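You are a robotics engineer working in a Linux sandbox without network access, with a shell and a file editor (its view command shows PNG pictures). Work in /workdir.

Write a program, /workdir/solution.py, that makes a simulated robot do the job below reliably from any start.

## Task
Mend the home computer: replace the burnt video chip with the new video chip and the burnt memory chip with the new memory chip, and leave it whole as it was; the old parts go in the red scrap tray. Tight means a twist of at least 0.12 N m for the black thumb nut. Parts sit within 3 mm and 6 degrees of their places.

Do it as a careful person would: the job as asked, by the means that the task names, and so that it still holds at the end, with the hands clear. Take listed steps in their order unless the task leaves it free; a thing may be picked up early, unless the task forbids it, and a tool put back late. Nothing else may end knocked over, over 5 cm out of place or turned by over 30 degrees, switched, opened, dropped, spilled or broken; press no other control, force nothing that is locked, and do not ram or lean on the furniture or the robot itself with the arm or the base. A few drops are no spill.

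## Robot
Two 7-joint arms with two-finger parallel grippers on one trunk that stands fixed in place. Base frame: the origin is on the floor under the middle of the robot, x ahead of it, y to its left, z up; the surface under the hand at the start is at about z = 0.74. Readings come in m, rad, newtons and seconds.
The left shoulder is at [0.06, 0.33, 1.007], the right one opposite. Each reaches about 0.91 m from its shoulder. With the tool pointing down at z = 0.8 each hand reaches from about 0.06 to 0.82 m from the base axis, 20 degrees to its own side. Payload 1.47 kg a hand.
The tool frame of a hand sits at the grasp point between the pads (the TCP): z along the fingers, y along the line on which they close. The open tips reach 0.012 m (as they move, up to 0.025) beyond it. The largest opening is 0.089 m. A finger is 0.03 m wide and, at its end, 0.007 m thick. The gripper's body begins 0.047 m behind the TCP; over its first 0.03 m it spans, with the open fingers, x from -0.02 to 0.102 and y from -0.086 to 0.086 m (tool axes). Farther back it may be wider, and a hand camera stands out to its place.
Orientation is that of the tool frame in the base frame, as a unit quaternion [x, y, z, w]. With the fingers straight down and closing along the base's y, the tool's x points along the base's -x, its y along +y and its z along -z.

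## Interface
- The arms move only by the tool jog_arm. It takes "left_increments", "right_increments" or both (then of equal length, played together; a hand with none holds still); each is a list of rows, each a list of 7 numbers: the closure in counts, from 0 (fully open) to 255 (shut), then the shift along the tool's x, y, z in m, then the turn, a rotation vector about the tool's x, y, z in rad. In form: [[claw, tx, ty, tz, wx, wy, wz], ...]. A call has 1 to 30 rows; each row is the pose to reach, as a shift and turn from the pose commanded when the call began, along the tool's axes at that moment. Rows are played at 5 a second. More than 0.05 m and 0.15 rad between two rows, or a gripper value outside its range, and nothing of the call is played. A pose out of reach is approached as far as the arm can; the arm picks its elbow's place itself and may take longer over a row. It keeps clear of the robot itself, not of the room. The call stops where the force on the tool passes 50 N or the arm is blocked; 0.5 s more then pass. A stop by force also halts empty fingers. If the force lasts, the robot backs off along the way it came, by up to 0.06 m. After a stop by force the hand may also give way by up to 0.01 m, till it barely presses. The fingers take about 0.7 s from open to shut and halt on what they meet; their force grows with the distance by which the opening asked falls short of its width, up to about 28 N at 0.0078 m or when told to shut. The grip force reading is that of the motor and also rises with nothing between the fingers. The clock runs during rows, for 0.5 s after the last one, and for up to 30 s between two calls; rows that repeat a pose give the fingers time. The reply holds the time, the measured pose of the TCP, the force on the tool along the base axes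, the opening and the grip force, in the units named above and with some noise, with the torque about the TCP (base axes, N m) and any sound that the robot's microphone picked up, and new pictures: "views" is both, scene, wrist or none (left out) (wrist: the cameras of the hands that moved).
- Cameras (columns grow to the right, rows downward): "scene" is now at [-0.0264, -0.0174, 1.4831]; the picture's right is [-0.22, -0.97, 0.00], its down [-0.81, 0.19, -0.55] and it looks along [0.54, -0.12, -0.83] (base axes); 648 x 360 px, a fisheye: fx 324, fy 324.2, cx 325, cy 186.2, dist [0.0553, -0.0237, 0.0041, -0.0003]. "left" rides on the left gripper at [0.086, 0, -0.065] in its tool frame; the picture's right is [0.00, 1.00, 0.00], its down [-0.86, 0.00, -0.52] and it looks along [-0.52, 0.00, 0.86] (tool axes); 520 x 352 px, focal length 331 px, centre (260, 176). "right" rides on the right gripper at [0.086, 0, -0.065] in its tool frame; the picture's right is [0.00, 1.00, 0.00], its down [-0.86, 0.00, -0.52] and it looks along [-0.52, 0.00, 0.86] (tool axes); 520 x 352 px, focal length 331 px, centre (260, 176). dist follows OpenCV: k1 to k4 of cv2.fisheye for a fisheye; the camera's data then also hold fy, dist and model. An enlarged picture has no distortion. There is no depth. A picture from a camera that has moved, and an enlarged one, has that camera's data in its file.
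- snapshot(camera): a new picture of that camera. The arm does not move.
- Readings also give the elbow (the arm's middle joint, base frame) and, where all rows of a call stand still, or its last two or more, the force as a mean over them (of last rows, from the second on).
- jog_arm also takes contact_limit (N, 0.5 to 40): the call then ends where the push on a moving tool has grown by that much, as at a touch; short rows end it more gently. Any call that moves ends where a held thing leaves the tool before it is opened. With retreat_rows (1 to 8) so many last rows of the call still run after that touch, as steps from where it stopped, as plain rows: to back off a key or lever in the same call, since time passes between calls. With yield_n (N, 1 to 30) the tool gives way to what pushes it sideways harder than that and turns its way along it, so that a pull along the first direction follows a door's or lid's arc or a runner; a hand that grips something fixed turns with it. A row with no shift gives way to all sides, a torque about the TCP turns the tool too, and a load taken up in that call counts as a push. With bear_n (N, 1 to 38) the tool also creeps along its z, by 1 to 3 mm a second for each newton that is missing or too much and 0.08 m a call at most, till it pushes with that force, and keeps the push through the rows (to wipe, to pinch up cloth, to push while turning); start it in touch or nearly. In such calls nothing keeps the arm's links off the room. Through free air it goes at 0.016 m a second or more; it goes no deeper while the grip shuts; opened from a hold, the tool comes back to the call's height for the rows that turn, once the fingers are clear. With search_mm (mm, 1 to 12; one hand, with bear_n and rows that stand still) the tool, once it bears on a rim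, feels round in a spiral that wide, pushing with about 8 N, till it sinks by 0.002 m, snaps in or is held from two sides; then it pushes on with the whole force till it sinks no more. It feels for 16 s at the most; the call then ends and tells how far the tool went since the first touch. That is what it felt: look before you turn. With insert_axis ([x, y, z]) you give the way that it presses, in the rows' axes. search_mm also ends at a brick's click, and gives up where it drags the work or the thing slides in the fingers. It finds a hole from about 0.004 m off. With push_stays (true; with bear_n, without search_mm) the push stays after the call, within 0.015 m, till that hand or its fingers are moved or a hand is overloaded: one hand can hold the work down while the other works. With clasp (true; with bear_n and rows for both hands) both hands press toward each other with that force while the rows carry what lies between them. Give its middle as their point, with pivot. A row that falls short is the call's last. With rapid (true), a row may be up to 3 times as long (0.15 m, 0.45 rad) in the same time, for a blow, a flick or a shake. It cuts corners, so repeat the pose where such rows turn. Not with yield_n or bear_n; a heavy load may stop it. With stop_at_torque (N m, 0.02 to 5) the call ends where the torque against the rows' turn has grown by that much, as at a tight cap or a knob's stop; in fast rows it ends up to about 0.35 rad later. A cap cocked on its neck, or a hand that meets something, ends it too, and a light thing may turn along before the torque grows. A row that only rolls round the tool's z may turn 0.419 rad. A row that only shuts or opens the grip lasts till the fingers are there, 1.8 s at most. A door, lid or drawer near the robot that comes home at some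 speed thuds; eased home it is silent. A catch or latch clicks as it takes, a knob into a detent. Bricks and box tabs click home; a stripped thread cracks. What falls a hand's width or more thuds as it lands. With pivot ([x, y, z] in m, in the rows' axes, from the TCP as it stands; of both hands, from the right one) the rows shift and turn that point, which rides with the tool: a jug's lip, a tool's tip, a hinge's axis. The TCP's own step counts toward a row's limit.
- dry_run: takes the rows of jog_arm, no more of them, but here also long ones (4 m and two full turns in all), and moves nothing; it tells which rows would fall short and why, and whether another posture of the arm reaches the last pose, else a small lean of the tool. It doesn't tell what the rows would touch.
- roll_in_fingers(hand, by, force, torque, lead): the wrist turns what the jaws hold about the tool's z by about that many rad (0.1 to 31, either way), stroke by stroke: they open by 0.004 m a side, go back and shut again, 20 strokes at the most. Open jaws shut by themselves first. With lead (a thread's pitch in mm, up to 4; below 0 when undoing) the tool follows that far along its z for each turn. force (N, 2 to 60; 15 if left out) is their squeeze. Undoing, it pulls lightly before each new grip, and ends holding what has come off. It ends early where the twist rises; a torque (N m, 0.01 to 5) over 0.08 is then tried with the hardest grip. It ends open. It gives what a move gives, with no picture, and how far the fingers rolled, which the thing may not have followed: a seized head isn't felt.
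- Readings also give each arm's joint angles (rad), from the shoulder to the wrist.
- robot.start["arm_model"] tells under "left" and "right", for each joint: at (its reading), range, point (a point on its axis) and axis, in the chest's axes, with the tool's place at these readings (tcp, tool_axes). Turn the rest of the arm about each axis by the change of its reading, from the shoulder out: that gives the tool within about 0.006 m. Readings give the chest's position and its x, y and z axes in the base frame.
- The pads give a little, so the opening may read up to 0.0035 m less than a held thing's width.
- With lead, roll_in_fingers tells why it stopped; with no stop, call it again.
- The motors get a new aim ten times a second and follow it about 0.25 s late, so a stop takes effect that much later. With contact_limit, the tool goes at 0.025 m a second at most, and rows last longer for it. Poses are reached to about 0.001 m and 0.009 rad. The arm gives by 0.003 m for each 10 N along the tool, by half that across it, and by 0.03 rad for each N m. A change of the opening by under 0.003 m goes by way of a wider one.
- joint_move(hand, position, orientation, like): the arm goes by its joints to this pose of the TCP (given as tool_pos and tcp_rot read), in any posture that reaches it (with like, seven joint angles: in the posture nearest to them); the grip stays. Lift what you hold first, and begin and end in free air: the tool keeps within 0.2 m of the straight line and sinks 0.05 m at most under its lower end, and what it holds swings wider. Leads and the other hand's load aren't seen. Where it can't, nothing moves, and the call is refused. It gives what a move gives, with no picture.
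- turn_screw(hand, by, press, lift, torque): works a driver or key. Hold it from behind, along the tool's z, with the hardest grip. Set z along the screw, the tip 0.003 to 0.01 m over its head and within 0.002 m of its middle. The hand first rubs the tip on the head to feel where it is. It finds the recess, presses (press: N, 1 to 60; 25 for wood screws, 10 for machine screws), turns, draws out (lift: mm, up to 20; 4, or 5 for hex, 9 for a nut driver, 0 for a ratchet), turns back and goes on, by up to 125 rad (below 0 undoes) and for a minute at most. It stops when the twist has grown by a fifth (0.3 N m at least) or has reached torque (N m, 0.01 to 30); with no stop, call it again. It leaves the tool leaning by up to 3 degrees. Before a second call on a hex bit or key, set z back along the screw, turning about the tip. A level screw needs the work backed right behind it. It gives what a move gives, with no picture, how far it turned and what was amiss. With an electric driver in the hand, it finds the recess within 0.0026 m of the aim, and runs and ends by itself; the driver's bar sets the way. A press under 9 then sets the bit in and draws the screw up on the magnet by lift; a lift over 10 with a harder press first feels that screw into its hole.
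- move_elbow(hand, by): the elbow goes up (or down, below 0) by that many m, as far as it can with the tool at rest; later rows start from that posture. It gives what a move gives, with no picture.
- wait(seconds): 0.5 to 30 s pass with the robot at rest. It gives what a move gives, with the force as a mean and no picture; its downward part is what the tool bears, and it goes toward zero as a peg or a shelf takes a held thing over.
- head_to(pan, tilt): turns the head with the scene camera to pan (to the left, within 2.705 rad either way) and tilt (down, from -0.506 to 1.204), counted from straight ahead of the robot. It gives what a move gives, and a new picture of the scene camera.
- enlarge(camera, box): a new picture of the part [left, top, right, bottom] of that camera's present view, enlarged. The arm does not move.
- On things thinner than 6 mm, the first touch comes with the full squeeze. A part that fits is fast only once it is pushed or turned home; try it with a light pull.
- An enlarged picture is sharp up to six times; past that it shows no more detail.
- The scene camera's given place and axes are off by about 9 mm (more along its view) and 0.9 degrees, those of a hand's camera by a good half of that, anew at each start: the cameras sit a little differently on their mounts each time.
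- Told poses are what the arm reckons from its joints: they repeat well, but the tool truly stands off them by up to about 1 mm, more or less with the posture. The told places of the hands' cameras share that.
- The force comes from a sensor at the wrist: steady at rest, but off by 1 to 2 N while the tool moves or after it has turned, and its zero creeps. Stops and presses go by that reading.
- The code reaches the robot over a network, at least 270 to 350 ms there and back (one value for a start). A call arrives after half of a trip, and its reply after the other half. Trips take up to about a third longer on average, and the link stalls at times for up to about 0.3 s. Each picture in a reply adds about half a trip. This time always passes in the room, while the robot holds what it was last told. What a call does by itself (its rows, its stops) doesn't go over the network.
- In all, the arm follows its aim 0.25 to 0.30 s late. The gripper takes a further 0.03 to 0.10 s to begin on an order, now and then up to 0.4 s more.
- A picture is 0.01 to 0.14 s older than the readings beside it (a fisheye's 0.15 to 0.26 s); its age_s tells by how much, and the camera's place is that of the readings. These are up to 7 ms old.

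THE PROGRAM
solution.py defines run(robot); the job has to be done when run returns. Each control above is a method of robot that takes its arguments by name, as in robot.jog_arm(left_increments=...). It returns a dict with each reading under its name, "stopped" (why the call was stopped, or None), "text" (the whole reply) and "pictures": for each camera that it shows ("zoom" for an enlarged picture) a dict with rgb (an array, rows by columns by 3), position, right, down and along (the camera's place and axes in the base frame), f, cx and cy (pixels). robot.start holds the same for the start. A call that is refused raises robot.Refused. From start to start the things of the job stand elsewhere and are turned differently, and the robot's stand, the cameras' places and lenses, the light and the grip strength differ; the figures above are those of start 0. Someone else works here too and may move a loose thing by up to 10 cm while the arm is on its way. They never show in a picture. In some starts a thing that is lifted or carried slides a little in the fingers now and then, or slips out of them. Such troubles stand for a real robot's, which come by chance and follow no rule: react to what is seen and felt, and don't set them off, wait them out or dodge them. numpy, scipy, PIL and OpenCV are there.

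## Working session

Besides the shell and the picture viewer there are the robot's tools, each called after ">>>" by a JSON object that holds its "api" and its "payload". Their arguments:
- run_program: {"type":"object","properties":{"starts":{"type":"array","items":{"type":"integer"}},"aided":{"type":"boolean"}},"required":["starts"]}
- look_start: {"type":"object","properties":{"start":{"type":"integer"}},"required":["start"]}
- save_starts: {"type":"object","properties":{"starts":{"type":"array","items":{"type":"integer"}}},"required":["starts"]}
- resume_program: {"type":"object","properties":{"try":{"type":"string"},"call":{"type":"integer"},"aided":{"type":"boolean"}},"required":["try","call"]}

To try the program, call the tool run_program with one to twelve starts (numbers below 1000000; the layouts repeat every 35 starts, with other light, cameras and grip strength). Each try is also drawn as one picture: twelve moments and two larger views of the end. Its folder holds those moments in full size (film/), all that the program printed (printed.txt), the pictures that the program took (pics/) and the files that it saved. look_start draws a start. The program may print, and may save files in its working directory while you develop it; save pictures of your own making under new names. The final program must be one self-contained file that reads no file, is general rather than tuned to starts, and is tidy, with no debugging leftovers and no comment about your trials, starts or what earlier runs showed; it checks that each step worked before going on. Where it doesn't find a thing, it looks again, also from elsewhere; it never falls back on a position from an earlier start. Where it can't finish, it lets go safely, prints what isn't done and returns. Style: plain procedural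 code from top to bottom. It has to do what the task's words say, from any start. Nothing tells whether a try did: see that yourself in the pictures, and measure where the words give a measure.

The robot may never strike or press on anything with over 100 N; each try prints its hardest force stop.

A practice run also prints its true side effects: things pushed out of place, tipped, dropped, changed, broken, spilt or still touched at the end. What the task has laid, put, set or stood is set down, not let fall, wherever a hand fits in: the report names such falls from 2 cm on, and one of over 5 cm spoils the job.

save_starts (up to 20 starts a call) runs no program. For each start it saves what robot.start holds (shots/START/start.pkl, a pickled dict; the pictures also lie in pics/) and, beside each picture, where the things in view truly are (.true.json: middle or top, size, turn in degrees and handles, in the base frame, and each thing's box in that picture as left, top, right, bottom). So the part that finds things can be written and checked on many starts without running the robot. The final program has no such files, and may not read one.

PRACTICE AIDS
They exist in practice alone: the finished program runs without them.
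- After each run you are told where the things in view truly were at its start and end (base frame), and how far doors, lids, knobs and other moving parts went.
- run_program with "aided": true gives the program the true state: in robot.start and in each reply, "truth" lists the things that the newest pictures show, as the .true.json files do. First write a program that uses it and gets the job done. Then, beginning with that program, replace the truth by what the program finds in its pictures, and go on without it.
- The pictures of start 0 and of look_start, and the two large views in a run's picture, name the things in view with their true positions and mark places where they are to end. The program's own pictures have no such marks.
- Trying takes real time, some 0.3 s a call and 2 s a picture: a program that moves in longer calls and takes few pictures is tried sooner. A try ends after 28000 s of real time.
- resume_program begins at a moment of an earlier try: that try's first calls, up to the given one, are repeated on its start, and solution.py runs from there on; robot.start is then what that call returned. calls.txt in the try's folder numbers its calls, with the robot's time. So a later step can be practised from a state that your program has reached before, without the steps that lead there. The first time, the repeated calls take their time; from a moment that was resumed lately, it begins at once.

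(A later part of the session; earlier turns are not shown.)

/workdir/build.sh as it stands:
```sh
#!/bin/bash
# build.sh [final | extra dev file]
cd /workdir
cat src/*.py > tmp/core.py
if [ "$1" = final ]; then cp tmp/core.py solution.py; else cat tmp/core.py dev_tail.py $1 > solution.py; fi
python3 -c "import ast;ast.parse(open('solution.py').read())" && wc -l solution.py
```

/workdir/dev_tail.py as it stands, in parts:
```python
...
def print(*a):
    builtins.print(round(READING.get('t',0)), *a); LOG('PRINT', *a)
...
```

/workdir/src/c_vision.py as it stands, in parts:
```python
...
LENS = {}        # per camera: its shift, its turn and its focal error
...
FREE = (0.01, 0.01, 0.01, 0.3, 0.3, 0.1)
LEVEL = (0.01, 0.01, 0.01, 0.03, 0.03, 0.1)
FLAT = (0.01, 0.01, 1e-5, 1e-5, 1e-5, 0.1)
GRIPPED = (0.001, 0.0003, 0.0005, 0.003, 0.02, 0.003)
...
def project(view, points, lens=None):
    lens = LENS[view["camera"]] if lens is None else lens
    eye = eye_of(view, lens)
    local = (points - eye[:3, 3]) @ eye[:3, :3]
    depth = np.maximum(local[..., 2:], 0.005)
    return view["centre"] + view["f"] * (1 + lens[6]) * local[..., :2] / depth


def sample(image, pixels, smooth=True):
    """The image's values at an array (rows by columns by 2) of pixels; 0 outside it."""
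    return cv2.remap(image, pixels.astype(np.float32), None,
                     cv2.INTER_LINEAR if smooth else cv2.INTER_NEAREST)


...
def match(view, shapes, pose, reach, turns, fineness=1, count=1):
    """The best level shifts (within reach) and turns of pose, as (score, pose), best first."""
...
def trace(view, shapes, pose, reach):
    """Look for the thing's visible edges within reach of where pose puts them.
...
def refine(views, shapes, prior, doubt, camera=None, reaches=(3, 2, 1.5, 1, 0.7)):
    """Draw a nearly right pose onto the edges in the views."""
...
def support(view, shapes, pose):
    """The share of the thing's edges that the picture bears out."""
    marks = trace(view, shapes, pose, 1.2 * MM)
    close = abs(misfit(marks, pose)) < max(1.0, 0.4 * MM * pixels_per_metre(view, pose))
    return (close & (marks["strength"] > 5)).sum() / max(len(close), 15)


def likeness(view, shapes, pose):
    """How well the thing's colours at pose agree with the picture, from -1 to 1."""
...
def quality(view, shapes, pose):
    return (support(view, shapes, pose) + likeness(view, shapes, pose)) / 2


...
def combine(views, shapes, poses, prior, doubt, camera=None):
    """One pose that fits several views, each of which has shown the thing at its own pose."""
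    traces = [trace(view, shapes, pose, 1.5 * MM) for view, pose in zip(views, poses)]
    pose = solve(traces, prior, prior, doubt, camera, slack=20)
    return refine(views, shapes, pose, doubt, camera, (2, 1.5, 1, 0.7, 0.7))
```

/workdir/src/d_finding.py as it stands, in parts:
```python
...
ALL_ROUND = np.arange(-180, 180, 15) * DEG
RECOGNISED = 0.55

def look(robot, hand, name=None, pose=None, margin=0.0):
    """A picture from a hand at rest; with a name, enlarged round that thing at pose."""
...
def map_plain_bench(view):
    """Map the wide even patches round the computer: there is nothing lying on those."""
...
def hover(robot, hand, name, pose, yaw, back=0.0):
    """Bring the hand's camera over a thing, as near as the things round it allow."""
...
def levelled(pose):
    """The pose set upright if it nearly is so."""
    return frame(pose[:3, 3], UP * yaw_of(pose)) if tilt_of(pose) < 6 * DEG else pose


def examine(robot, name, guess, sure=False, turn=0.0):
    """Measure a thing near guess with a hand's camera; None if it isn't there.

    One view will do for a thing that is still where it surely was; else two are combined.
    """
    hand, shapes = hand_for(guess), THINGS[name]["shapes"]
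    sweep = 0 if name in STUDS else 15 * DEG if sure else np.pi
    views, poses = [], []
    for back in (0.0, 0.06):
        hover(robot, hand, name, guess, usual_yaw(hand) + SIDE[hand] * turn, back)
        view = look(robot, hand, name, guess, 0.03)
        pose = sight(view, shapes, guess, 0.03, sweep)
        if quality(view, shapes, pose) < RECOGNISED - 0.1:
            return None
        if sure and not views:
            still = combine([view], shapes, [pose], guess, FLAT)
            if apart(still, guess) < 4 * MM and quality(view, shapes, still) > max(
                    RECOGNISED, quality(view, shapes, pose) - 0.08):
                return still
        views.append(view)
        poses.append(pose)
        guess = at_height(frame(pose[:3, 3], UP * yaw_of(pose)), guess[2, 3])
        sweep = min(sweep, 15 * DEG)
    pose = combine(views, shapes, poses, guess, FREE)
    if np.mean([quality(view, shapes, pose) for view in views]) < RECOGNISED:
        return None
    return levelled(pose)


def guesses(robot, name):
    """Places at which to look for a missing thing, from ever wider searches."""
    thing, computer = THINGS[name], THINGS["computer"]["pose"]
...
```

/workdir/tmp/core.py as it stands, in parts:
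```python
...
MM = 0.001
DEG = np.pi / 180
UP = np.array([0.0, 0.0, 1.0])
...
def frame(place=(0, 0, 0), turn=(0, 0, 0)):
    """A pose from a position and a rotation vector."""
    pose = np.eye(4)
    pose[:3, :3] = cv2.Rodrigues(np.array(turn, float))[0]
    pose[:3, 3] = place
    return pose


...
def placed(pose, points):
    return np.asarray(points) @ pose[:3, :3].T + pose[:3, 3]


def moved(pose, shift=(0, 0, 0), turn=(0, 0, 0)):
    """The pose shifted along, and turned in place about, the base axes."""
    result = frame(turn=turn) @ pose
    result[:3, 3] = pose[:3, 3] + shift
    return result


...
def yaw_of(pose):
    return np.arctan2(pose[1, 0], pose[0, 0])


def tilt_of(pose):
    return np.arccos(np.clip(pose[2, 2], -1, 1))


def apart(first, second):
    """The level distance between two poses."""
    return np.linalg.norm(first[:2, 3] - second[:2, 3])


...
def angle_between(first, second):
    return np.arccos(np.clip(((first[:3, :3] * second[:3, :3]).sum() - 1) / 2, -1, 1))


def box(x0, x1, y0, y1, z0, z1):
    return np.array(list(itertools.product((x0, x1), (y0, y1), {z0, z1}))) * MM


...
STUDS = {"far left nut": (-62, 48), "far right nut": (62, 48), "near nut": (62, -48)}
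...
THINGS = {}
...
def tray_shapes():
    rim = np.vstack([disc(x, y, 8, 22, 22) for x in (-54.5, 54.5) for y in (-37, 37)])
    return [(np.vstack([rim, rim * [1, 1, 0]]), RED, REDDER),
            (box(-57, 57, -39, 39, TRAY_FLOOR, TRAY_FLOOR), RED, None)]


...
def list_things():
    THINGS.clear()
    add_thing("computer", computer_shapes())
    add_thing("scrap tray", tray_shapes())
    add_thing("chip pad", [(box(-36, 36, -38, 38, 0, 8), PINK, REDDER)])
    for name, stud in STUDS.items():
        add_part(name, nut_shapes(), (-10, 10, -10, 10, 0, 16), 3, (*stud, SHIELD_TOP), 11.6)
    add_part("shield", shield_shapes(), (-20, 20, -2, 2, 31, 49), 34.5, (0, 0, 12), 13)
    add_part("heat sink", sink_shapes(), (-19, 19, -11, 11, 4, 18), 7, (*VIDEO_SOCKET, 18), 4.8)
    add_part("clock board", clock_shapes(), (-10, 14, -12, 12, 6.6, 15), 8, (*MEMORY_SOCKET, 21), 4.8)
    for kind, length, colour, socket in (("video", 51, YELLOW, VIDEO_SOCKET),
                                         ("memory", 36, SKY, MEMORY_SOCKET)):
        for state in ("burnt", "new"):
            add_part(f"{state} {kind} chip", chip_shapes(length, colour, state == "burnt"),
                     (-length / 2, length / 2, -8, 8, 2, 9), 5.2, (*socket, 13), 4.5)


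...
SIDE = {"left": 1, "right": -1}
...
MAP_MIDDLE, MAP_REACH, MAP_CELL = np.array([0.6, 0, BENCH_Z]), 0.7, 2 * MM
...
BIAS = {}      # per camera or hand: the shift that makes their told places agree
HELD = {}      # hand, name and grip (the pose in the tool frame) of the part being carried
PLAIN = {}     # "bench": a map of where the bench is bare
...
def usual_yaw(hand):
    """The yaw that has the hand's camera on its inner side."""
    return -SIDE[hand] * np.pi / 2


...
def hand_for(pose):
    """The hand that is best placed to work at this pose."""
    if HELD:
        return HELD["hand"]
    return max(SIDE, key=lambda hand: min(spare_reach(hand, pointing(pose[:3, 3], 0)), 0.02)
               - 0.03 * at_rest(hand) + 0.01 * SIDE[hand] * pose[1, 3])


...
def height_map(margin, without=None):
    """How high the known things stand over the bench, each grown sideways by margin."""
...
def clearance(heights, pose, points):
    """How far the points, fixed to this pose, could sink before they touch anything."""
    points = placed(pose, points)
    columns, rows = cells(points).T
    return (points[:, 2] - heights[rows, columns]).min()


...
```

>>> {"api": "run_program", "payload": {"starts": [0,6,19], "aided": true}}

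```text
start 0: the program ran to its end; ended at 152 s after 76 calls; force stops 0; side effects: none; picture: runs/011_start0/film.png
truly, at the start (base frame, m): tin shield middle [0.665, 0.018, 0.777], turned -90.0 degrees; new video chip middle [0.53, -0.008, 0.745], turned -166.0 degrees; new memory chip middle [0.854, 0.099, 0.75], turned -134.0 degrees; sound chip middle [0.627, -0.096, 0.758], turned -90.0 degrees; system chip middle [0.663, -0.096, 0.758], turned -90.0 degrees; black thumb nut middle [0.713, 0.08, 0.791], turned -90.0 degrees; black thumb nut middle [0.713, -0.044, 0.791], turned -90.0 degrees; black thumb nut middle [0.617, -0.044, 0.791], turned -90.0 degrees; scrap top [0.814, -0.099, 0.744], turned -6.0 degrees; control panel middle [0.69, -0.285, 0.753], turned 0.0 degrees; panel rest middle [0.69, -0.285, 0.746], turned 0.0 degrees
truly, at the end (base frame, m): tin shield middle [0.665, 0.018, 0.777], turned -90.0 degrees; new video chip middle [0.53, -0.008, 0.745], turned -166.0 degrees; sound chip middle [0.627, -0.096, 0.758], turned -90.0 degrees; system chip middle [0.663, -0.096, 0.758], turned -90.0 degrees; black thumb nut middle [0.713, -0.044, 0.791], turned -90.0 degrees; black thumb nut middle [0.617, -0.044, 0.791], turned -90.0 degrees; scrap top [0.814, -0.099, 0.744], turned -6.0 degrees; red scrap tray middle [0.814, -0.099, 0.751], turned -6.0 degrees; chip pad middle [0.85, 0.053, 0.744], turned -115.0 degrees; control panel middle [0.69, -0.285, 0.753], turned 0.0 degrees; home computer leaflet middle [1.038, -0.079, 0.873], turned -92.0 degrees; folded black t-shirt middle [0.492, 0.841, 0.775], turned -89.0 degrees; yellow cloth middle [0.663, 0.555, 0.76], its own corners [[0.559, 0.598, 0.75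], [0.601, 0.516, 0.741], [0.716, 0.466, 0.741], [0.685, 0.623, 0.742]], 23% lying open; arcade stick case middle [0.665, -0.53, 0.771], turned -90.0 degrees

start 6: the program ran to its end; ended at 141 s after 73 calls; force stops 0; side effects: none; picture: runs/011_start6/film.png
truly, at the start (base frame, m): tin shield middle [0.565, -0.082, 0.777], turned -90.0 degrees; new video chip middle [0.797, -0.069, 0.745], turned -82.0 degrees; new memory chip middle [0.699, -0.008, 0.752], turned 112.0 degrees; sound chip middle [0.527, -0.196, 0.758], turned -90.0 degrees; system chip middle [0.563, -0.196, 0.758], turned -90.0 degrees; black thumb nut middle [0.613, -0.02, 0.791], turned -90.0 degrees; black thumb nut middle [0.613, -0.144, 0.791], turned -90.0 degrees; black thumb nut middle [0.517, -0.144, 0.791], turned -90.0 degrees; scrap top [0.699, -0.223, 0.744], turned -86.0 degrees; control panel middle [0.59, -0.385, 0.753], turned 0.0 degrees; panel rest middle [0.59, -0.385, 0.746], turned 0.0 degrees; red scrap tray middle [0.699, -0.223, 0.751], turned -86.0 degrees
truly, at the end (base frame, m): tin shield middle [0.565, -0.082, 0.777], turned -90.0 degrees; new video chip middle [0.797, -0.069, 0.745], turned -82.0 degrees; sound chip middle [0.527, -0.196, 0.758], turned -90.0 degrees; system chip middle [0.563, -0.196, 0.758], turned -90.0 degrees; black thumb nut middle [0.613, -0.144, 0.791], turned -90.0 degrees; black thumb nut middle [0.517, -0.144, 0.791], turned -90.0 degrees; scrap top [0.699, -0.223, 0.744], turned -86.0 degrees; red scrap tray middle [0.699, -0.223, 0.751], turned -86.0 degrees; control panel middle [0.59, -0.385, 0.753], turned 0.0 degrees; panel rest middle [0.59, -0.385, 0.746], turned 0.0 degrees; chip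 pad middle [0.722, -0.042, 0.744], turned -79.0 degrees; home computer leaflet middle [0.942, -0.081, 0.873], turned -91.0 degrees; folded black t-shirt middle [0.392, 0.74, 0.775], turned -89.0 degrees; folded black t-shirt middle [0.402, 0.745, 0.754], turned -91.0 degrees; yellow cloth middle [0.563, 0.455, 0.76], its own corners [[0.459, 0.498, 0.75], [0.501, 0.416, 0.741], [0.616, 0.366, 0.741], [0.585, 0.523, 0.742]], 23% lying open; stall tray middle [0.455, 0.745, 0.754], turned -90.0 degrees

start 19: the program ran to its end; ended at 140 s after 75 calls; force stops 0; side effects: none; picture: runs/011_start19/film.png
truly, at the start (base frame, m): tin shield middle [0.615, -0.082, 0.777], turned -90.0 degrees; new video chip middle [0.859, -0.006, 0.745], turned 95.0 degrees; new memory chip middle [0.69, 0.045, 0.745], turned 1.0 degrees; sound chip middle [0.577, -0.196, 0.758], turned -90.0 degrees; system chip middle [0.613, -0.196, 0.758], turned -90.0 degrees; black thumb nut middle [0.663, -0.02, 0.791], turned -90.0 degrees; black thumb nut middle [0.663, -0.144, 0.791], turned -90.0 degrees; black thumb nut middle [0.567, -0.144, 0.791], turned -90.0 degrees; scrap top [0.79, -0.185, 0.744], turned -90.0 degrees; control panel middle [0.64, -0.385, 0.753], turned 0.0 degrees; panel rest middle [0.64, -0.385, 0.746], turned 0.0 degrees; yellow cloth middle [0.613, 0.455, 0.76], its own corners [[0.509, 0.498, 0.75], [0.551, 0.416, 0.741], [0.666, 0.366, 0.741], [0.635, 0.523, 0.742]], 23% lying open
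truly, at the end (base frame, m): tin shield middle [0.615, -0.082, 0.777], turned -90.0 degrees; sound chip middle [0.577, -0.196, 0.758], turned -90.0 degrees; system chip middle [0.613, -0.196, 0.758], turned -90.0 degrees; black thumb nut middle [0.663, -0.02, 0.791], turned -90.0 degrees; black thumb nut middle [0.663, -0.144, 0.791], turned -90.0 degrees; black thumb nut middle [0.567, -0.144, 0.791], turned -90.0 degrees; scrap top [0.79, -0.185, 0.744], turned -90.0 degrees; red scrap tray middle [0.79, -0.185, 0.751], turned -90.0 degrees; chip pad middle [0.79, -0.045, 0.744], turned -90.0 degrees; panel rest middle [0.64, -0.385, 0.746], turned 0.0 degrees; control panel middle [0.64, -0.385, 0.753], turned 0.0 degrees; home computer leaflet middle [0.982, -0.181, 0.873], turned -90.0 degrees; lever unit middle [0.775, -0.505, 0.781], turned -90.0 degrees; folded black t-shirt middle [0.442, 0.74, 0.775], turned -89.0 degrees; folded black t-shirt middle [0.452, 0.745, 0.754], turned -91.0 degrees; stall tray middle [0.505, 0.745, 0.754], turned -90.0 degrees
```

```bash
cd /workdir; cut -c1-260 runs/011_start0/log.txt; for s in 6 19; do grep -v "sight\|candid" runs/011_start$s/log.txt | cut -c1-330; done
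```

```text
   0.0  > get_bearings 
   9.5   candidates [view2] [..] -> [(669.0 11.7 740.0 y-90.0 t0.0) (642.0 -339.3 740.0 y-90.0 t0.0) (954.0 367.7 740.0 y90.0 t0.0)]  
   9.5   > calibrate right
  18.2    sight view5 [..] (667.5 11.7 740.0 y-90.0 t0.0) 0.0400 0.2618 -> (663.6 21.6 740.7 y-89.7 t0.2) sup 0.95 like 0.57 
  28.6    sight view6 [..] (663.6 21.6 740.0 y-89.7 t0.0) 0.0400 0.2618 -> (662.4 20.4 739.5 y-89.7 t0.1) sup 0.97 like 0.73 
  33.1    sight view7 [..] (663.6 21.6 740.0 y-89.7 t0.0) 0.0400 0.2618 -> (663.3 21.5 739.5 y-89.7 t0.2) sup 0.97 like 0.58 
  38.9    sight view8 [..] (663.6 21.6 740.0 y-89.7 t0.0) 0.0400 0.2618 -> (668.1 21.2 739.5 y-89.7 t0.4) sup 0.94 like 0.57 
  44.7    sight view9 [..] (663.6 21.6 740.0 y-89.7 t0.0) 0.0400 0.2618 -> (668.6 16.9 739.9 y-89.7 t0.2) sup 0.96 like 0.49 
  44.7    combine [view5 view6 view7 view8] [..] [(663.6 21.6 740.7 y-89.7 t0.2) (662.4 20.4 739.5 y-89.7 t0.1) (663.3 21.5 739.5 y-89.7 t0.2) (668.1 21.2 739.5 y-89.7 t0.4)] (663.6 21.6 740.0 y-89.7 t0.0) [0.0100 0.0100 0.0000 0.0000] right -> (665.4 18.5 740
  44.7   calibrate right -> (665.4 18.5 740.0 y-89.9 t0.0) [ 1.8  2.7  1.9 -0.2 -0.1  3.1 -5.7] bias [ 0.   0.  -0.7] T[[665  18 777] y-90.0 t0 z[0.752, 0.801]] 
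  44.7   > calibrate left
  56.7    sight view10 [..] (665.4 18.5 740.0 y-89.9 t0.0) 0.0400 0.2618 -> (660.7 20.0 742.9 y-89.6 t0.5) sup 0.91 like 0.50 
  66.6    sight view11 [..] (660.7 20.0 740.0 y-89.6 t0.0) 0.0400 0.2618 -> (661.7 22.2 742.5 y-89.7 t0.7) sup 0.96 like 0.67 
  71.2    sight view12 [..] (660.7 20.0 740.0 y-89.6 t0.0) 0.0400 0.2618 -> (661.0 19.4 741.5 y-89.6 t0.6) sup 0.99 like 0.48 
  76.8    sight view13 [..] (660.7 20.0 740.0 y-89.6 t0.0) 0.0400 0.2618 -> (663.1 14.7 741.7 y-89.7 t0.5) sup 0.96 like 0.48 
  82.5    sight view14 [..] (660.7 20.0 740.0 y-89.6 t0.0) 0.0400 0.2618 -> (669.1 15.5 741.7 y-89.6 t0.3) sup 0.96 like 0.52 
  82.5    combine [view10 view11 view12 view13] [..] [(660.7 20.0 742.9 y-89.6 t0.5) (661.7 22.2 742.5 y-89.7 t0.7) (661.0 19.4 741.5 y-89.6 t0.6) (663.1 14.7 741.7 y-89.7 t0.5)] (660.7 20.0 740.0 y-89.6 t0.0) [0.0100 0.0100 0.0000 0.0000] left -> (665.4 18.5 
  82.5   calibrate left -> (665.4 18.5 740.0 y-90.1 t0.0) [-4.8  0.1  2.2 12.6 -0.1  8.4 -7.7] bias [ 0.   0.  -0.6] T[[665  18 777] y-90.0 t0 z[0.752, 0.801]] 
  82.5   candidates [view2 view3 view4] [..] -> [(820.9 -103.5 740.0 y-180.0 t0.0)]  cpu3.8
  82.5   candidates [view2 view3 view4] [..] -> [(847.9 55.5 740.0 y-120.0 t0.0) (811.9 -106.5 740.0 y-90.0 t0.0) (853.9 -112.5 740.0 y-90.0 t0.0)]  cpu2.7
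  82.5   candidates [view2 view3 view4] [..] -> [(527.5 -8.3 740.0 y-165.0 t0.0) (816.6 -410.3 740.0 y-75.0 t0.0) (283.6 425.3 740.0 y-90.0 t0.0) (285.8 43.7 740.0 y-90.0 t0.0)]  cpu3.1
  82.5   candidates [view2 view3 view4] [..] -> [(861.2 103.5 740.0 y-120.0 t0.0) (588.4 -354.5 740.0 y-90.0 t0.0) (588.4 -229.9 740.0 y90.0 t0.0) (704.6 14.3 740.0 y-90.0 t0.0)]  cpu6.0
  82.5  get_bearings  -> None scrap tray(820.9 -103.5 740.0 y-180.0 t0.0) chip pad(847.9 55.5 740.0 y-120.0 t0.0) new video chip(527.5 -8.3 740.0 y-165.0 t0.0) new memory chip(861.2 103.5 740.0 y-120.0 t0.0){'left': array([ 0. ,  0. , -0.6]), 'right': array([ 
 107.3  sight view15 [..] (527.5 -8.3 740.0 y-165.0 t0.0) 0.0300 3.1416 -> (530.6 -8.4 740.6 y-166.2 t0.4) sup 1.00 like 0.88 
 111.1  sight view16 [..] (530.6 -8.4 740.0 y-166.2 t0.0) 0.0300 0.2618 -> (530.7 -9.0 740.7 y-166.4 t0.4) sup 1.00 like 0.89 
 111.1  combine [view15 view16] [..] [(530.6 -8.4 740.6 y-166.2 t0.4) (530.7 -9.0 740.7 y-166.4 t0.4)] (530.7 -9.0 740.0 y-166.4 t0.0) [0.0100 0.0100 0.0100 0.3000] -> (530.6 -9.0 741.0 y-166.1 t0.5) 1.00/0.88 0.99/0.89 
 111.1  examine new video chip (527.5 -8.3 740.0 y-165.0 t0.0) -> (530.6 -9.0 741.0 y-166.1 t0.0) T[[530  -8 745] y-166.0 t0 z[0.74, 0.749]] 
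 118.3  sight view17 [..] (861.2 103.5 740.0 y-120.0 t0.0) 0.0300 3.1416 -> (854.5 102.0 740.3 y-138.4 t3.5) sup 0.61 like 0.70 
 123.4  sight view18 [..] (854.5 102.0 740.0 y-138.4 t0.0) 0.0300 0.2618 -> (854.1 98.2 744.4 y-133.9 t10.7) sup 0.84 like 0.80 
 123.4  combine [view17 view18] [..] [(854.5 102.0 740.3 y-138.4 t3.5) (854.1 98.2 744.4 y-133.9 t10.7)] (854.1 98.2 740.0 y-133.9 t0.0) [0.0100 0.0100 0.0100 0.3000] -> (852.7 95.6 748.0 y-135.0 t14.3) 0.57/0.69 0.84/0.79 
 123.4  examine new memory chip (861.2 103.5 740.0 y-120.0 t0.0) -> (852.7 95.6 748.0 y-135.0 t14.3) T[[854  99 750] y-134.0 t19 z[0.74, 0.761]] 
 128.3  sight view19 [..] (847.9 55.5 740.0 y-120.0 t0.0) 0.0300 3.1416 -> (850.4 54.1 737.8 y-114.7 t0.9) sup 0.93 like 0.90 
 133.4  sight view20 [..] (850.4 54.1 740.0 y-114.7 t0.0) 0.0300 0.2618 -> (850.6 54.2 737.7 y-115.0 t1.2) sup 0.95 like 0.89 
 133.4  combine [view19 view20] [..] [(850.4 54.1 737.8 y-114.7 t0.9) (850.6 54.2 737.7 y-115.0 t1.2)] (850.6 54.2 740.0 y-115.0 t0.0) [0.0100 0.0100 0.0100 0.3000] -> (850.4 54.1 737.8 y-114.9 t1.1) 0.93/0.90 0.95/0.89 
 133.4  examine chip pad (847.9 55.5 740.0 y-120.0 t0.0) -> (850.4 54.1 737.8 y-114.9 t0.0) T[[850  53 744] y-115.0 t0 z[0.74, 0.748]] 
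 146.5  sight view21 [..] (820.9 -103.5 740.0 y-180.0 t0.0) 0.0300 3.1416 -> (814.4 -99.4 738.1 y173.8 t1.3) sup 0.91 like 0.95 
 151.1  sight view22 [..] (814.4 -99.4 740.0 y173.8 t0.0) 0.0300 0.2618 -> (815.6 -99.6 737.7 y173.9 t0.9) sup 0.96 like 0.96 
 151.1  combine [view21 view22] [..] [(814.4 -99.4 738.1 y173.8 t1.3) (815.6 -99.6 737.7 y173.9 t0.9)] (815.6 -99.6 740.0 y173.9 t0.0) [0.0100 0.0100 0.0100 0.3000] -> (814.9 -99.2 738.5 y174.0 t1.8) 0.77/0.95 0.74/0.96 
 151.1  examine scrap tray (820.9 -103.5 740.0 y-180.0 t0.0) -> (814.9 -99.2 738.5 y174.0 t0.0) T[[814 -99 751] y-6.0 t0 z[0.74, 0.762]] 
 151.1  END real 190 pictures 23
   0.0  > get_bearings 
  10.0   > calibrate left
  45.5    combine [view5 view6 view7 view8] [..] [(563.2 -82.8 745.9 y-89.8 t0.4) (562.7 -81.4 745.2 y-89.8 t0.5) (563.6 -83.1 744.8 y-89.8 t0.4) (566.0 -83.1 744.8 y-89.8 t0.4)] (563.2 -82.8 740.0 y-89.8 t0.0) [0.0100 0.0100 0.0000 0.0000] left -> (565.0 -81.3 740.0 y-90.2 t0.0) 0.92/0.56 0.95/0.68 0.99/0.57 0.95/0.51 0.95/0.56
  45.5   calibrate left -> (565.0 -81.3 740.0 y-90.2 t0.0) [-1.3  0.   5.4  7.2 -2.6  5.6 -1.5] bias [ 0.   0.  -0.7] T[[565 -82 777] y-90.0 t0 z[0.752, 0.801]] 
  45.5   > calibrate right
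  81.5    combine [view10 view11 view12 view13] [..] [(565.0 -83.8 738.5 y-90.2 t0.2) (565.3 -84.4 738.3 y-90.2 t0.1) (565.1 -83.8 738.1 y-90.2 t0.2) (564.9 -82.1 737.9 y-90.2 t0.2)] (565.0 -83.8 740.0 y-90.2 t0.0) [0.0100 0.0100 0.0000 0.0000] right -> (566.0 -83.1 740.0 y-90.1 t0.0) 0.93/0.56 0.95/0.71 0.97/0.57 0.91/0.56 0.96
  81.5   calibrate right -> (566.0 -83.1 740.0 y-90.1 t0.0) [ 1.2 -0.  -2.8 -2.5 -0.2 -3.   5.5] bias [ 0.   0.  -0.8] T[[565 -82 777] y-90.0 t0 z[0.752, 0.801]] 
  81.5  get_bearings  -> None scrap tray(705.0 -229.1 740.0 y-90.0 t0.0) chip pad(726.0 -46.1 740.0 y-75.0 t0.0) new video chip(797.3 -72.7 740.0 y-90.0 t0.0) new memory chip(705.6 -8.2 740.0 y135.0 t0.0){'left': array([ 1. , -1.8, -0.7]), 'right': array([ 0. ,  0. , -0.8]), 'scene': array([-1.2,  2.5, -0. ])} 
 110.2  combine [view15 view16] [..] [(798.1 -70.6 740.2 y-82.3 t0.1) (797.9 -70.9 739.6 y-82.4 t0.2)] (797.9 -70.9 740.0 y-82.4 t0.0) [0.0100 0.0100 0.0100 0.3000] -> (798.5 -71.6 738.7 y-82.5 t1.2) 1.00/0.95 1.00/0.94 
 110.2  examine new video chip (797.3 -72.7 740.0 y-90.0 t0.0) -> (798.5 -71.6 738.7 y-82.5 t0.0) T[[797 -69 745] y-82.0 t0 z[0.74, 0.749]] 
 118.8  combine [view17 view18] [..] [(698.4 -7.2 744.1 y104.8 t3.5) (700.8 -8.4 741.7 y115.3 t1.6)] (700.8 -8.4 740.0 y115.3 t0.0) [0.0100 0.0100 0.0100 0.3000] -> (698.4 -5.7 745.8 y115.2 t4.6) 0.34/0.67 0.71/0.79 
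 118.8  examine new memory chip (705.6 -8.2 740.0 y135.0 t0.0) -> (698.4 -5.7 745.8 y115.2 t0.0) T[[699  -8 752] y112.0 t27 z[0.74, 0.765]] 
 128.9  combine [view19 view20] [..] [(723.4 -45.3 737.0 y-78.9 t0.7) (724.2 -45.5 736.5 y-78.7 t0.7)] (724.2 -45.5 740.0 y-78.7 t0.0) [0.0100 0.0100 0.0100 0.3000] -> (723.6 -45.1 737.4 y-78.5 t1.3) 0.85/0.83 0.77/0.83 
 128.9  examine chip pad (726.0 -46.1 740.0 y-75.0 t0.0) -> (723.6 -45.1 737.4 y-78.5 t0.0) T[[722 -42 744] y-79.0 t0 z[0.74, 0.748]] 
 140.2  combine [view21 view22] [..] [(699.8 -225.3 738.2 y-86.3 t0.4) (701.0 -225.9 737.1 y-86.3 t0.7)] (701.0 -225.9 740.0 y-86.3 t0.0) [0.0100 0.0100 0.0100 0.3000] -> (699.9 -225.5 738.2 y-86.1 t0.5) 0.93/0.94 0.70/0.95 
 140.2  examine scrap tray (705.0 -229.1 740.0 y-90.0 t0.0) -> (699.9 -225.5 738.2 y-86.1 t0.0) T[[ 699 -223  751] y-86.0 t0 z[0.74, 0.762]] 
 140.2  END real 183 pictures 23
   0.0  > get_bearings 
   9.6   > calibrate left
  42.8    combine [view5 view6 view7 view8] [..] [(616.1 -77.6 736.2 y-89.8 t0.1) (617.6 -78.5 735.8 y-89.8 t0.0) (616.1 -77.7 735.9 y-89.8 t0.0) (611.1 -79.5 735.8 y-89.8 t0.2)] (616.1 -77.6 740.0 y-89.8 t0.0) [0.0100 0.0100 0.0000 0.0000] left -> (614.9 -81.7 740.0 y-90.0 t0.0) 0.92/0.55 0.95/0.66 0.99/0.54 0.95/0.51 0.97/0.59
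  42.8   calibrate left -> (614.9 -81.7 740.0 y-90.0 t0.0) [ 1.3 -1.1 -5.2  2.3 -2.   2.4 -4.7] bias [ 0.   0.  -0.1] T[[615 -82 777] y-90.0 t0 z[0.752, 0.801]] 
  42.8   > calibrate right
  78.0    combine [view10 view11 view12 view13] [..] [(616.5 -80.5 739.4 y-89.5 t0.4) (616.9 -79.2 738.6 y-89.5 t0.5) (616.4 -80.5 738.7 y-89.5 t0.5) (615.6 -82.3 738.5 y-89.5 t0.6)] (616.5 -80.5 740.0 y-89.5 t0.0) [0.0100 0.0100 0.0000 0.0000] right -> (614.9 -81.0 740.0 y-90.1 t0.0) 0.93/0.56 0.95/0.71 0.97/0.58 0.94/0.56 0.96
  78.0   calibrate right -> (614.9 -81.0 740.0 y-90.1 t0.0) [-2.5  2.4  0.3  7.2  1.9 13.3 -9.1] bias [ 0.   0.  -0.5] T[[615 -82 777] y-90.0 t0 z[0.752, 0.801]] 
  78.0  get_bearings  -> None scrap tray(783.9 -182.0 740.0 y-90.0 t0.0) chip pad(783.9 -44.0 740.0 y-90.0 t0.0) new video chip(848.7 -5.7 740.0 y90.0 t0.0) new memory chip(686.0 43.1 740.0 y0.0 t0.0){'left': array([ 0.1,  0.7, -0.1]), 'right': array([ 0. ,  0. , -0.5]), 'scene': array([6.5, 2.1, 0. ])} 
 109.0  combine [view15 view16] [..] [(858.6 -3.9 740.1 y95.4 t0.4) (858.1 -4.1 740.2 y95.5 t0.4)] (858.1 -4.1 740.0 y95.5 t0.0) [0.0100 0.0100 0.0100 0.3000] -> (859.8 -5.1 738.2 y94.9 t1.4) 0.95/0.94 0.99/0.94 
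 109.0  examine new video chip (848.7 -5.7 740.0 y90.0 t0.0) -> (859.8 -5.1 738.2 y94.9 t0.0) T[[859  -6 745] y95.0 t0 z[0.74, 0.749]] 
 116.5  combine [view17 view18] [..] [(689.9 44.4 738.3 y1.0 t0.6) (690.5 44.8 738.5 y0.8 t0.5)] (690.5 44.8 740.0 y0.8 t0.0) [0.0100 0.0100 0.0100 0.3000] -> (689.8 45.5 739.6 y0.2 t1.4) 1.00/0.93 1.00/0.89 
 116.5  examine new memory chip (686.0 43.1 740.0 y0.0 t0.0) -> (689.8 45.5 739.6 y0.2 t0.0) T[[690  45 745] y1.0 t0 z[0.74, 0.749]] 
 129.9  combine [view19 view20] [..] [(789.7 -44.3 737.3 y-90.0 t0.9) (790.4 -44.8 736.5 y-89.9 t0.4)] (790.4 -44.8 740.0 y-89.9 t0.0) [0.0100 0.0100 0.0100 0.3000] -> (789.8 -44.3 737.2 y-89.8 t0.9) 0.95/0.93 0.79/0.93 
 129.9  examine chip pad (783.9 -44.0 740.0 y-90.0 t0.0) -> (789.8 -44.3 737.2 y-89.8 t0.0) T[[790 -45 744] y-90.0 t0 z[0.74, 0.748]] 
 139.1  combine [view21 view22] [..] [(789.8 -184.5 738.1 y-90.0 t0.5) (792.5 -186.8 735.7 y-90.0 t0.2)] (792.5 -186.8 740.0 y-90.0 t0.0) [0.0100 0.0100 0.0100 0.3000] -> (790.0 -184.6 738.1 y-89.9 t0.7) 0.93/0.93 0.67/0.95 
 139.1  examine scrap tray (783.9 -182.0 740.0 y-90.0 t0.0) -> (790.0 -184.6 738.1 y-89.9 t0.0) T[[ 790 -185  751] y-90.0 t0 z[0.74, 0.762]] 
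 139.1  END real 177 pictures 23
```

```bash
cd /workdir && cat > dv.py <<'EOF'
import pickle,glob,sys,os,time
for f in sorted(glob.glob('src/*.py')): exec(compile(open(f).read(),f,'exec'))
np.set_printoptions(precision=2,suppress=True,linewidth=170)
list_things()
def load(run,n):
    d=pickle.load(open(f'runs/{run}/v{n:03}.pkl','rb')); v=dict(d['view']); v['d']=d
    v['rgb']=cv2.GaussianBlur(d['pic']['rgb'].astype(np.float32),(0,0),0.7)
    LENS.update(d['lens']); BIAS.update(d['bias']); HELD.clear(); HELD.update(d['held'])
    for k,(p,s,se) in d['things'].items():
        if k in THINGS: THINGS[k].update(pose=p,sure=s,seated=se)
    return v
def draw(v,items=(),k=1):
    im=cv2.resize((255*(v['d']['pic']['rgb'][:,:,::-1]/255.)**0.75).astype('u1'),None,fx=k,fy=k,interpolation=cv2.INTER_CUBIC)
    for shapes,pose in items:
        if isinstance(shapes,str): shapes=THINGS[shapes]['shapes']
        m=trace(v,shapes,pose,1e-3)
        for p in project(v,placed(pose,m['points'])): cv2.circle(im,tuple(int(x) for x in np.round((p+.5)*k-.5)),1 if k>1 else 0,(0,0,255),-1)
    return im
def P(x,y,z,yaw=-90): return frame(np.array((x,y,z))*MM,(0,0,yaw*DEG))
def sh(T): return np.append(T[:3,3]*1000,[yaw_of(T)/DEG,tilt_of(T)/DEG])
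def grid(ims,cols,f='tmp/a.png',size=None):
    size=size or ims[0].shape[1::-1]
    ims=[cv2.resize(i,size,interpolation=cv2.INTER_AREA) for i in ims]; ims+=[0*ims[0]]*(-len(ims)%cols)
    cv2.imwrite(f,np.vstack([np.hstack(ims[i:i+cols]) for i in range(0,len(ims),cols)]))
EOF
cat > t5.py <<'EOF'
exec(open('dv.py').read())
ims=[]
for run in ('011_start0','011_start6'):
    for n in (17,18): ims.append(draw(load(run,n)))
v=load('011_start19',20); ims.append(draw(v,[('chip pad',P(790,-44.7,740))]))
v=load('011_start19',21); ims.append(draw(v,[('scrap tray',P(790,-184.7,740))]))
for run in ('011_start0','011_start6','011_start19'):
    v=load(run,2); load(run,15); v['told']=moved(v['told'],BIAS['scene'])
    map_plain_bench(v)
    steps=np.arange(-350,351)*MAP_CELL; x,y=np.meshgrid(steps,steps)
    im=sample(v['d']['pic']['rgb'],project(v,np.dstack([x,y,0*x])+MAP_MIDDLE))[:,:,::-1].copy()
    im[PLAIN['bench'],1]=220
    ims.append(im.transpose(1,0,2)[::-1,::-1][150:560,50:650].copy())
grid(ims,3)
EOF
python3 t5.py
```

```text
(no output)
```

View /workdir/tmp/a.png

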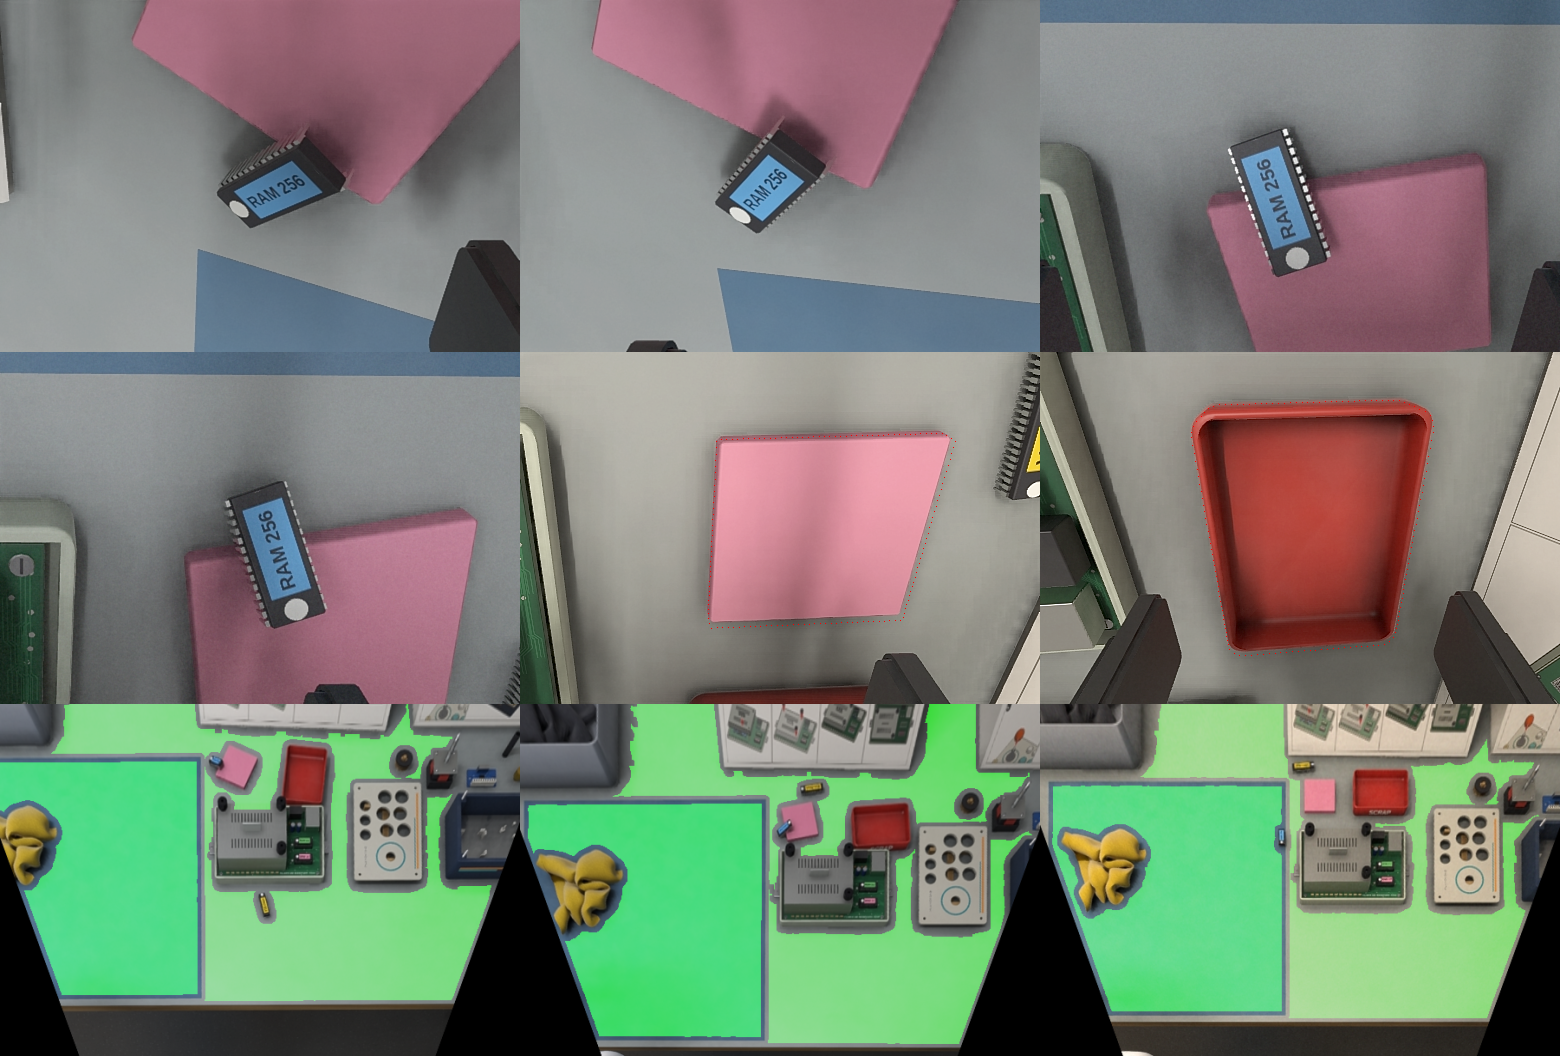

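```bash
cd /workdir && cat > ed.py <<'EOF'
import glob,re
def rep(old,new,count=1):
    hits=[f for f in sorted(glob.glob('src/*.py'))+['dev_tail.py'] if old in open(f).read()]
    assert len(hits)==1,(hits,old)
    s=open(hits[0]).read(); assert count==0 or s.count(old)==count,(s.count(old),old)
    open(hits[0],'w').write(s.replace(old,new))
def fn(name,new):
    """replace a whole top-level function"""
    for f in sorted(glob.glob('src/*.py')):
        s=open(f).read(); m=re.search(r'^def %s\(.*?(?=^\S|\Z)'%name,s,re.S|re.M) if False else re.search(r'^def %s\([^\n]*\n(?:[ \t][^\n]*\n|\n)*'%name,s,re.M)
        if m:
            open(f,'w').write(s[:m.start()]+(new.strip('\n')+'\n\n\n' if new.strip() else '')+s[m.end():]); return
    raise KeyError(name)
EOF
python3 - <<'EOF'
from ed import *
fn('sight','''
def sight(view, shapes, guess, reach, sweep, doubt=FREE, tilts=()):
    """The thing's pose in one view, within reach of guess and turned by sweep at the most.

    Slots and fins repeat and two ends may look alike, so those near misses are tried too.
    So are the given tilts, for as long as nothing fits well.
    """
    middle = np.vstack([points for points, _, _ in shapes]).mean(axis=0)
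    misses = ((-7, 0, 0), (7, 0, 0), (0, -5, 0), (0, 5, 0)) if len(shapes) > 5 else ()
    trials = []
    for tilt in ((0, 0, 0), *tilts):
        pose = guess @ frame(middle, tilt) @ frame(-middle)
        pose = match(view, shapes, pose, reach, np.arange(-sweep, sweep + DEG, 15 * DEG))[0][1]
        pose = match(view, shapes, pose, 4 * MM, np.unique(np.arange(-4, 5) * min(sweep, 2.5 * DEG)), 2)[0][1]
        for shift, flip in itertools.product(((0, 0, 0), *misses), {0, np.pi * (sweep > np.pi / 2)}):
            trial = refine([view], shapes, pose @ frame(np.array(shift) * MM, UP * flip), doubt)
            trials.append((quality(view, shapes, trial) - 0.005 * angle_between(guess, trial), trial))
        best = max(trials, key=lambda entry: entry[0])[1]
        if support(view, shapes, best) > 0.85:
            break
    return best
''')
fn('examine','''
def examine(robot, name, guess, sure=False, turn=0.0):
    """Measure a thing near guess with a hand's camera; None if it isn't there.

    One view will do for a thing that is still where it surely was; else two are combined.
    """
    hand, shapes = hand_for(guess), THINGS[name]["shapes"]
    sweep = 0 if name in STUDS else 15 * DEG if sure else np.pi
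    views, poses = [], []
    for back in (0.0, 0.03):
        hover(robot, hand, name, guess, usual_yaw(hand) + SIDE[hand] * turn, back)
        view = look(robot, hand, name, guess, 0.03)
        pose = sight(view, shapes, guess, 0.03, sweep, tilts=() if sure else TILTS)
        if quality(view, shapes, pose) < RECOGNISED - 0.1:
            return None
        if sure and not views:
            still = combine([view], shapes, [pose], guess, FLAT)
            if apart(still, guess) < 4 * MM and quality(view, shapes, still) > max(
                    RECOGNISED, quality(view, shapes, pose) - 0.1):
                return still
        views.append(view)
        poses.append(pose)
        guess, sweep, turn = pose, min(sweep, 15 * DEG), turn + 60 * DEG
    pose = levelled(combine(views, shapes, poses, guess, FREE))
    if np.mean([quality(view, shapes, pose) for view in views]) < RECOGNISED:
        return None
    gap = clearance(height_map(0, name), pose, THINGS[name]["bounds"])
    if abs(gap) < 3 * MM and not THINGS[name].get("seated"):
        pose = combine(views, shapes, poses, moved(pose, -UP * gap), FLAT)
    return pose
''')
rep('RECOGNISED = 0.55','TILTS = ((0, 0.42, 0), (0, -0.42, 0), (0.5, 0, 0), (-0.5, 0, 0))\nRECOGNISED = 0.55')
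rep('LEVEL = (0.01, 0.01, 0.01, 0.03, 0.03, 0.1)\n','')
rep('for x in (-54.5, 54.5) for y in (-37, 37)','for x in (-53.8, 53.8) for y in (-36.3, 36.3)')
rep('box(-36, 36, -38, 38, 0, 8)','box(-35.5, 35.5, -37.5, 37.5, 0, 8)')
EOF
cat > t5.py <<'EOF'
exec(open('dv.py').read())
s=THINGS['new memory chip']['shapes']
for run,g in (('011_start0',P(861.2,103.5,740,-120)),('011_start6',P(705.6,-8.2,740,135))):
    vs=[load(run,n) for n in (17,18)]; ps=[]
    for v in vs:
        t=time.time(); p=sight(v,s,g,.03,np.pi,tilts=TILTS); ps.append(p); print(sh(p),support(v,s,p),likeness(v,s,p),time.time()-t)
    p=combine(vs,s,ps,p,FREE); print(sh(p),placed(p,(0,0,.0045))*1000,placed(p,THINGS['new memory chip']['bounds'])[:,2].min())
EOF
python3 t5.py; ./build.sh
```

```text
[ 854.     98.04  745.85 -133.75   19.59] 1.0 0.8498985148280785 0.4419138431549072
[ 853.81   97.17  746.4  -133.98   19.69] 1.0 0.88378572670164 0.408069372177124
[ 853.62   96.86  747.25 -133.75   20.75] [854.26  98.32 751.46] 0.7402951374163971
[699.8  -13.1  746.63 111.52  26.95] 1.0 0.8349509672261931 0.4089329242706299
[701.77 -12.9  745.97 111.9   26.01] 1.0 0.8706200634861592 0.4322075843811035
[700.33 -11.71 747.91 111.68  25.2 ] [699.99  -9.83 751.98] 0.7397622860359723
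1463 solution.py
```

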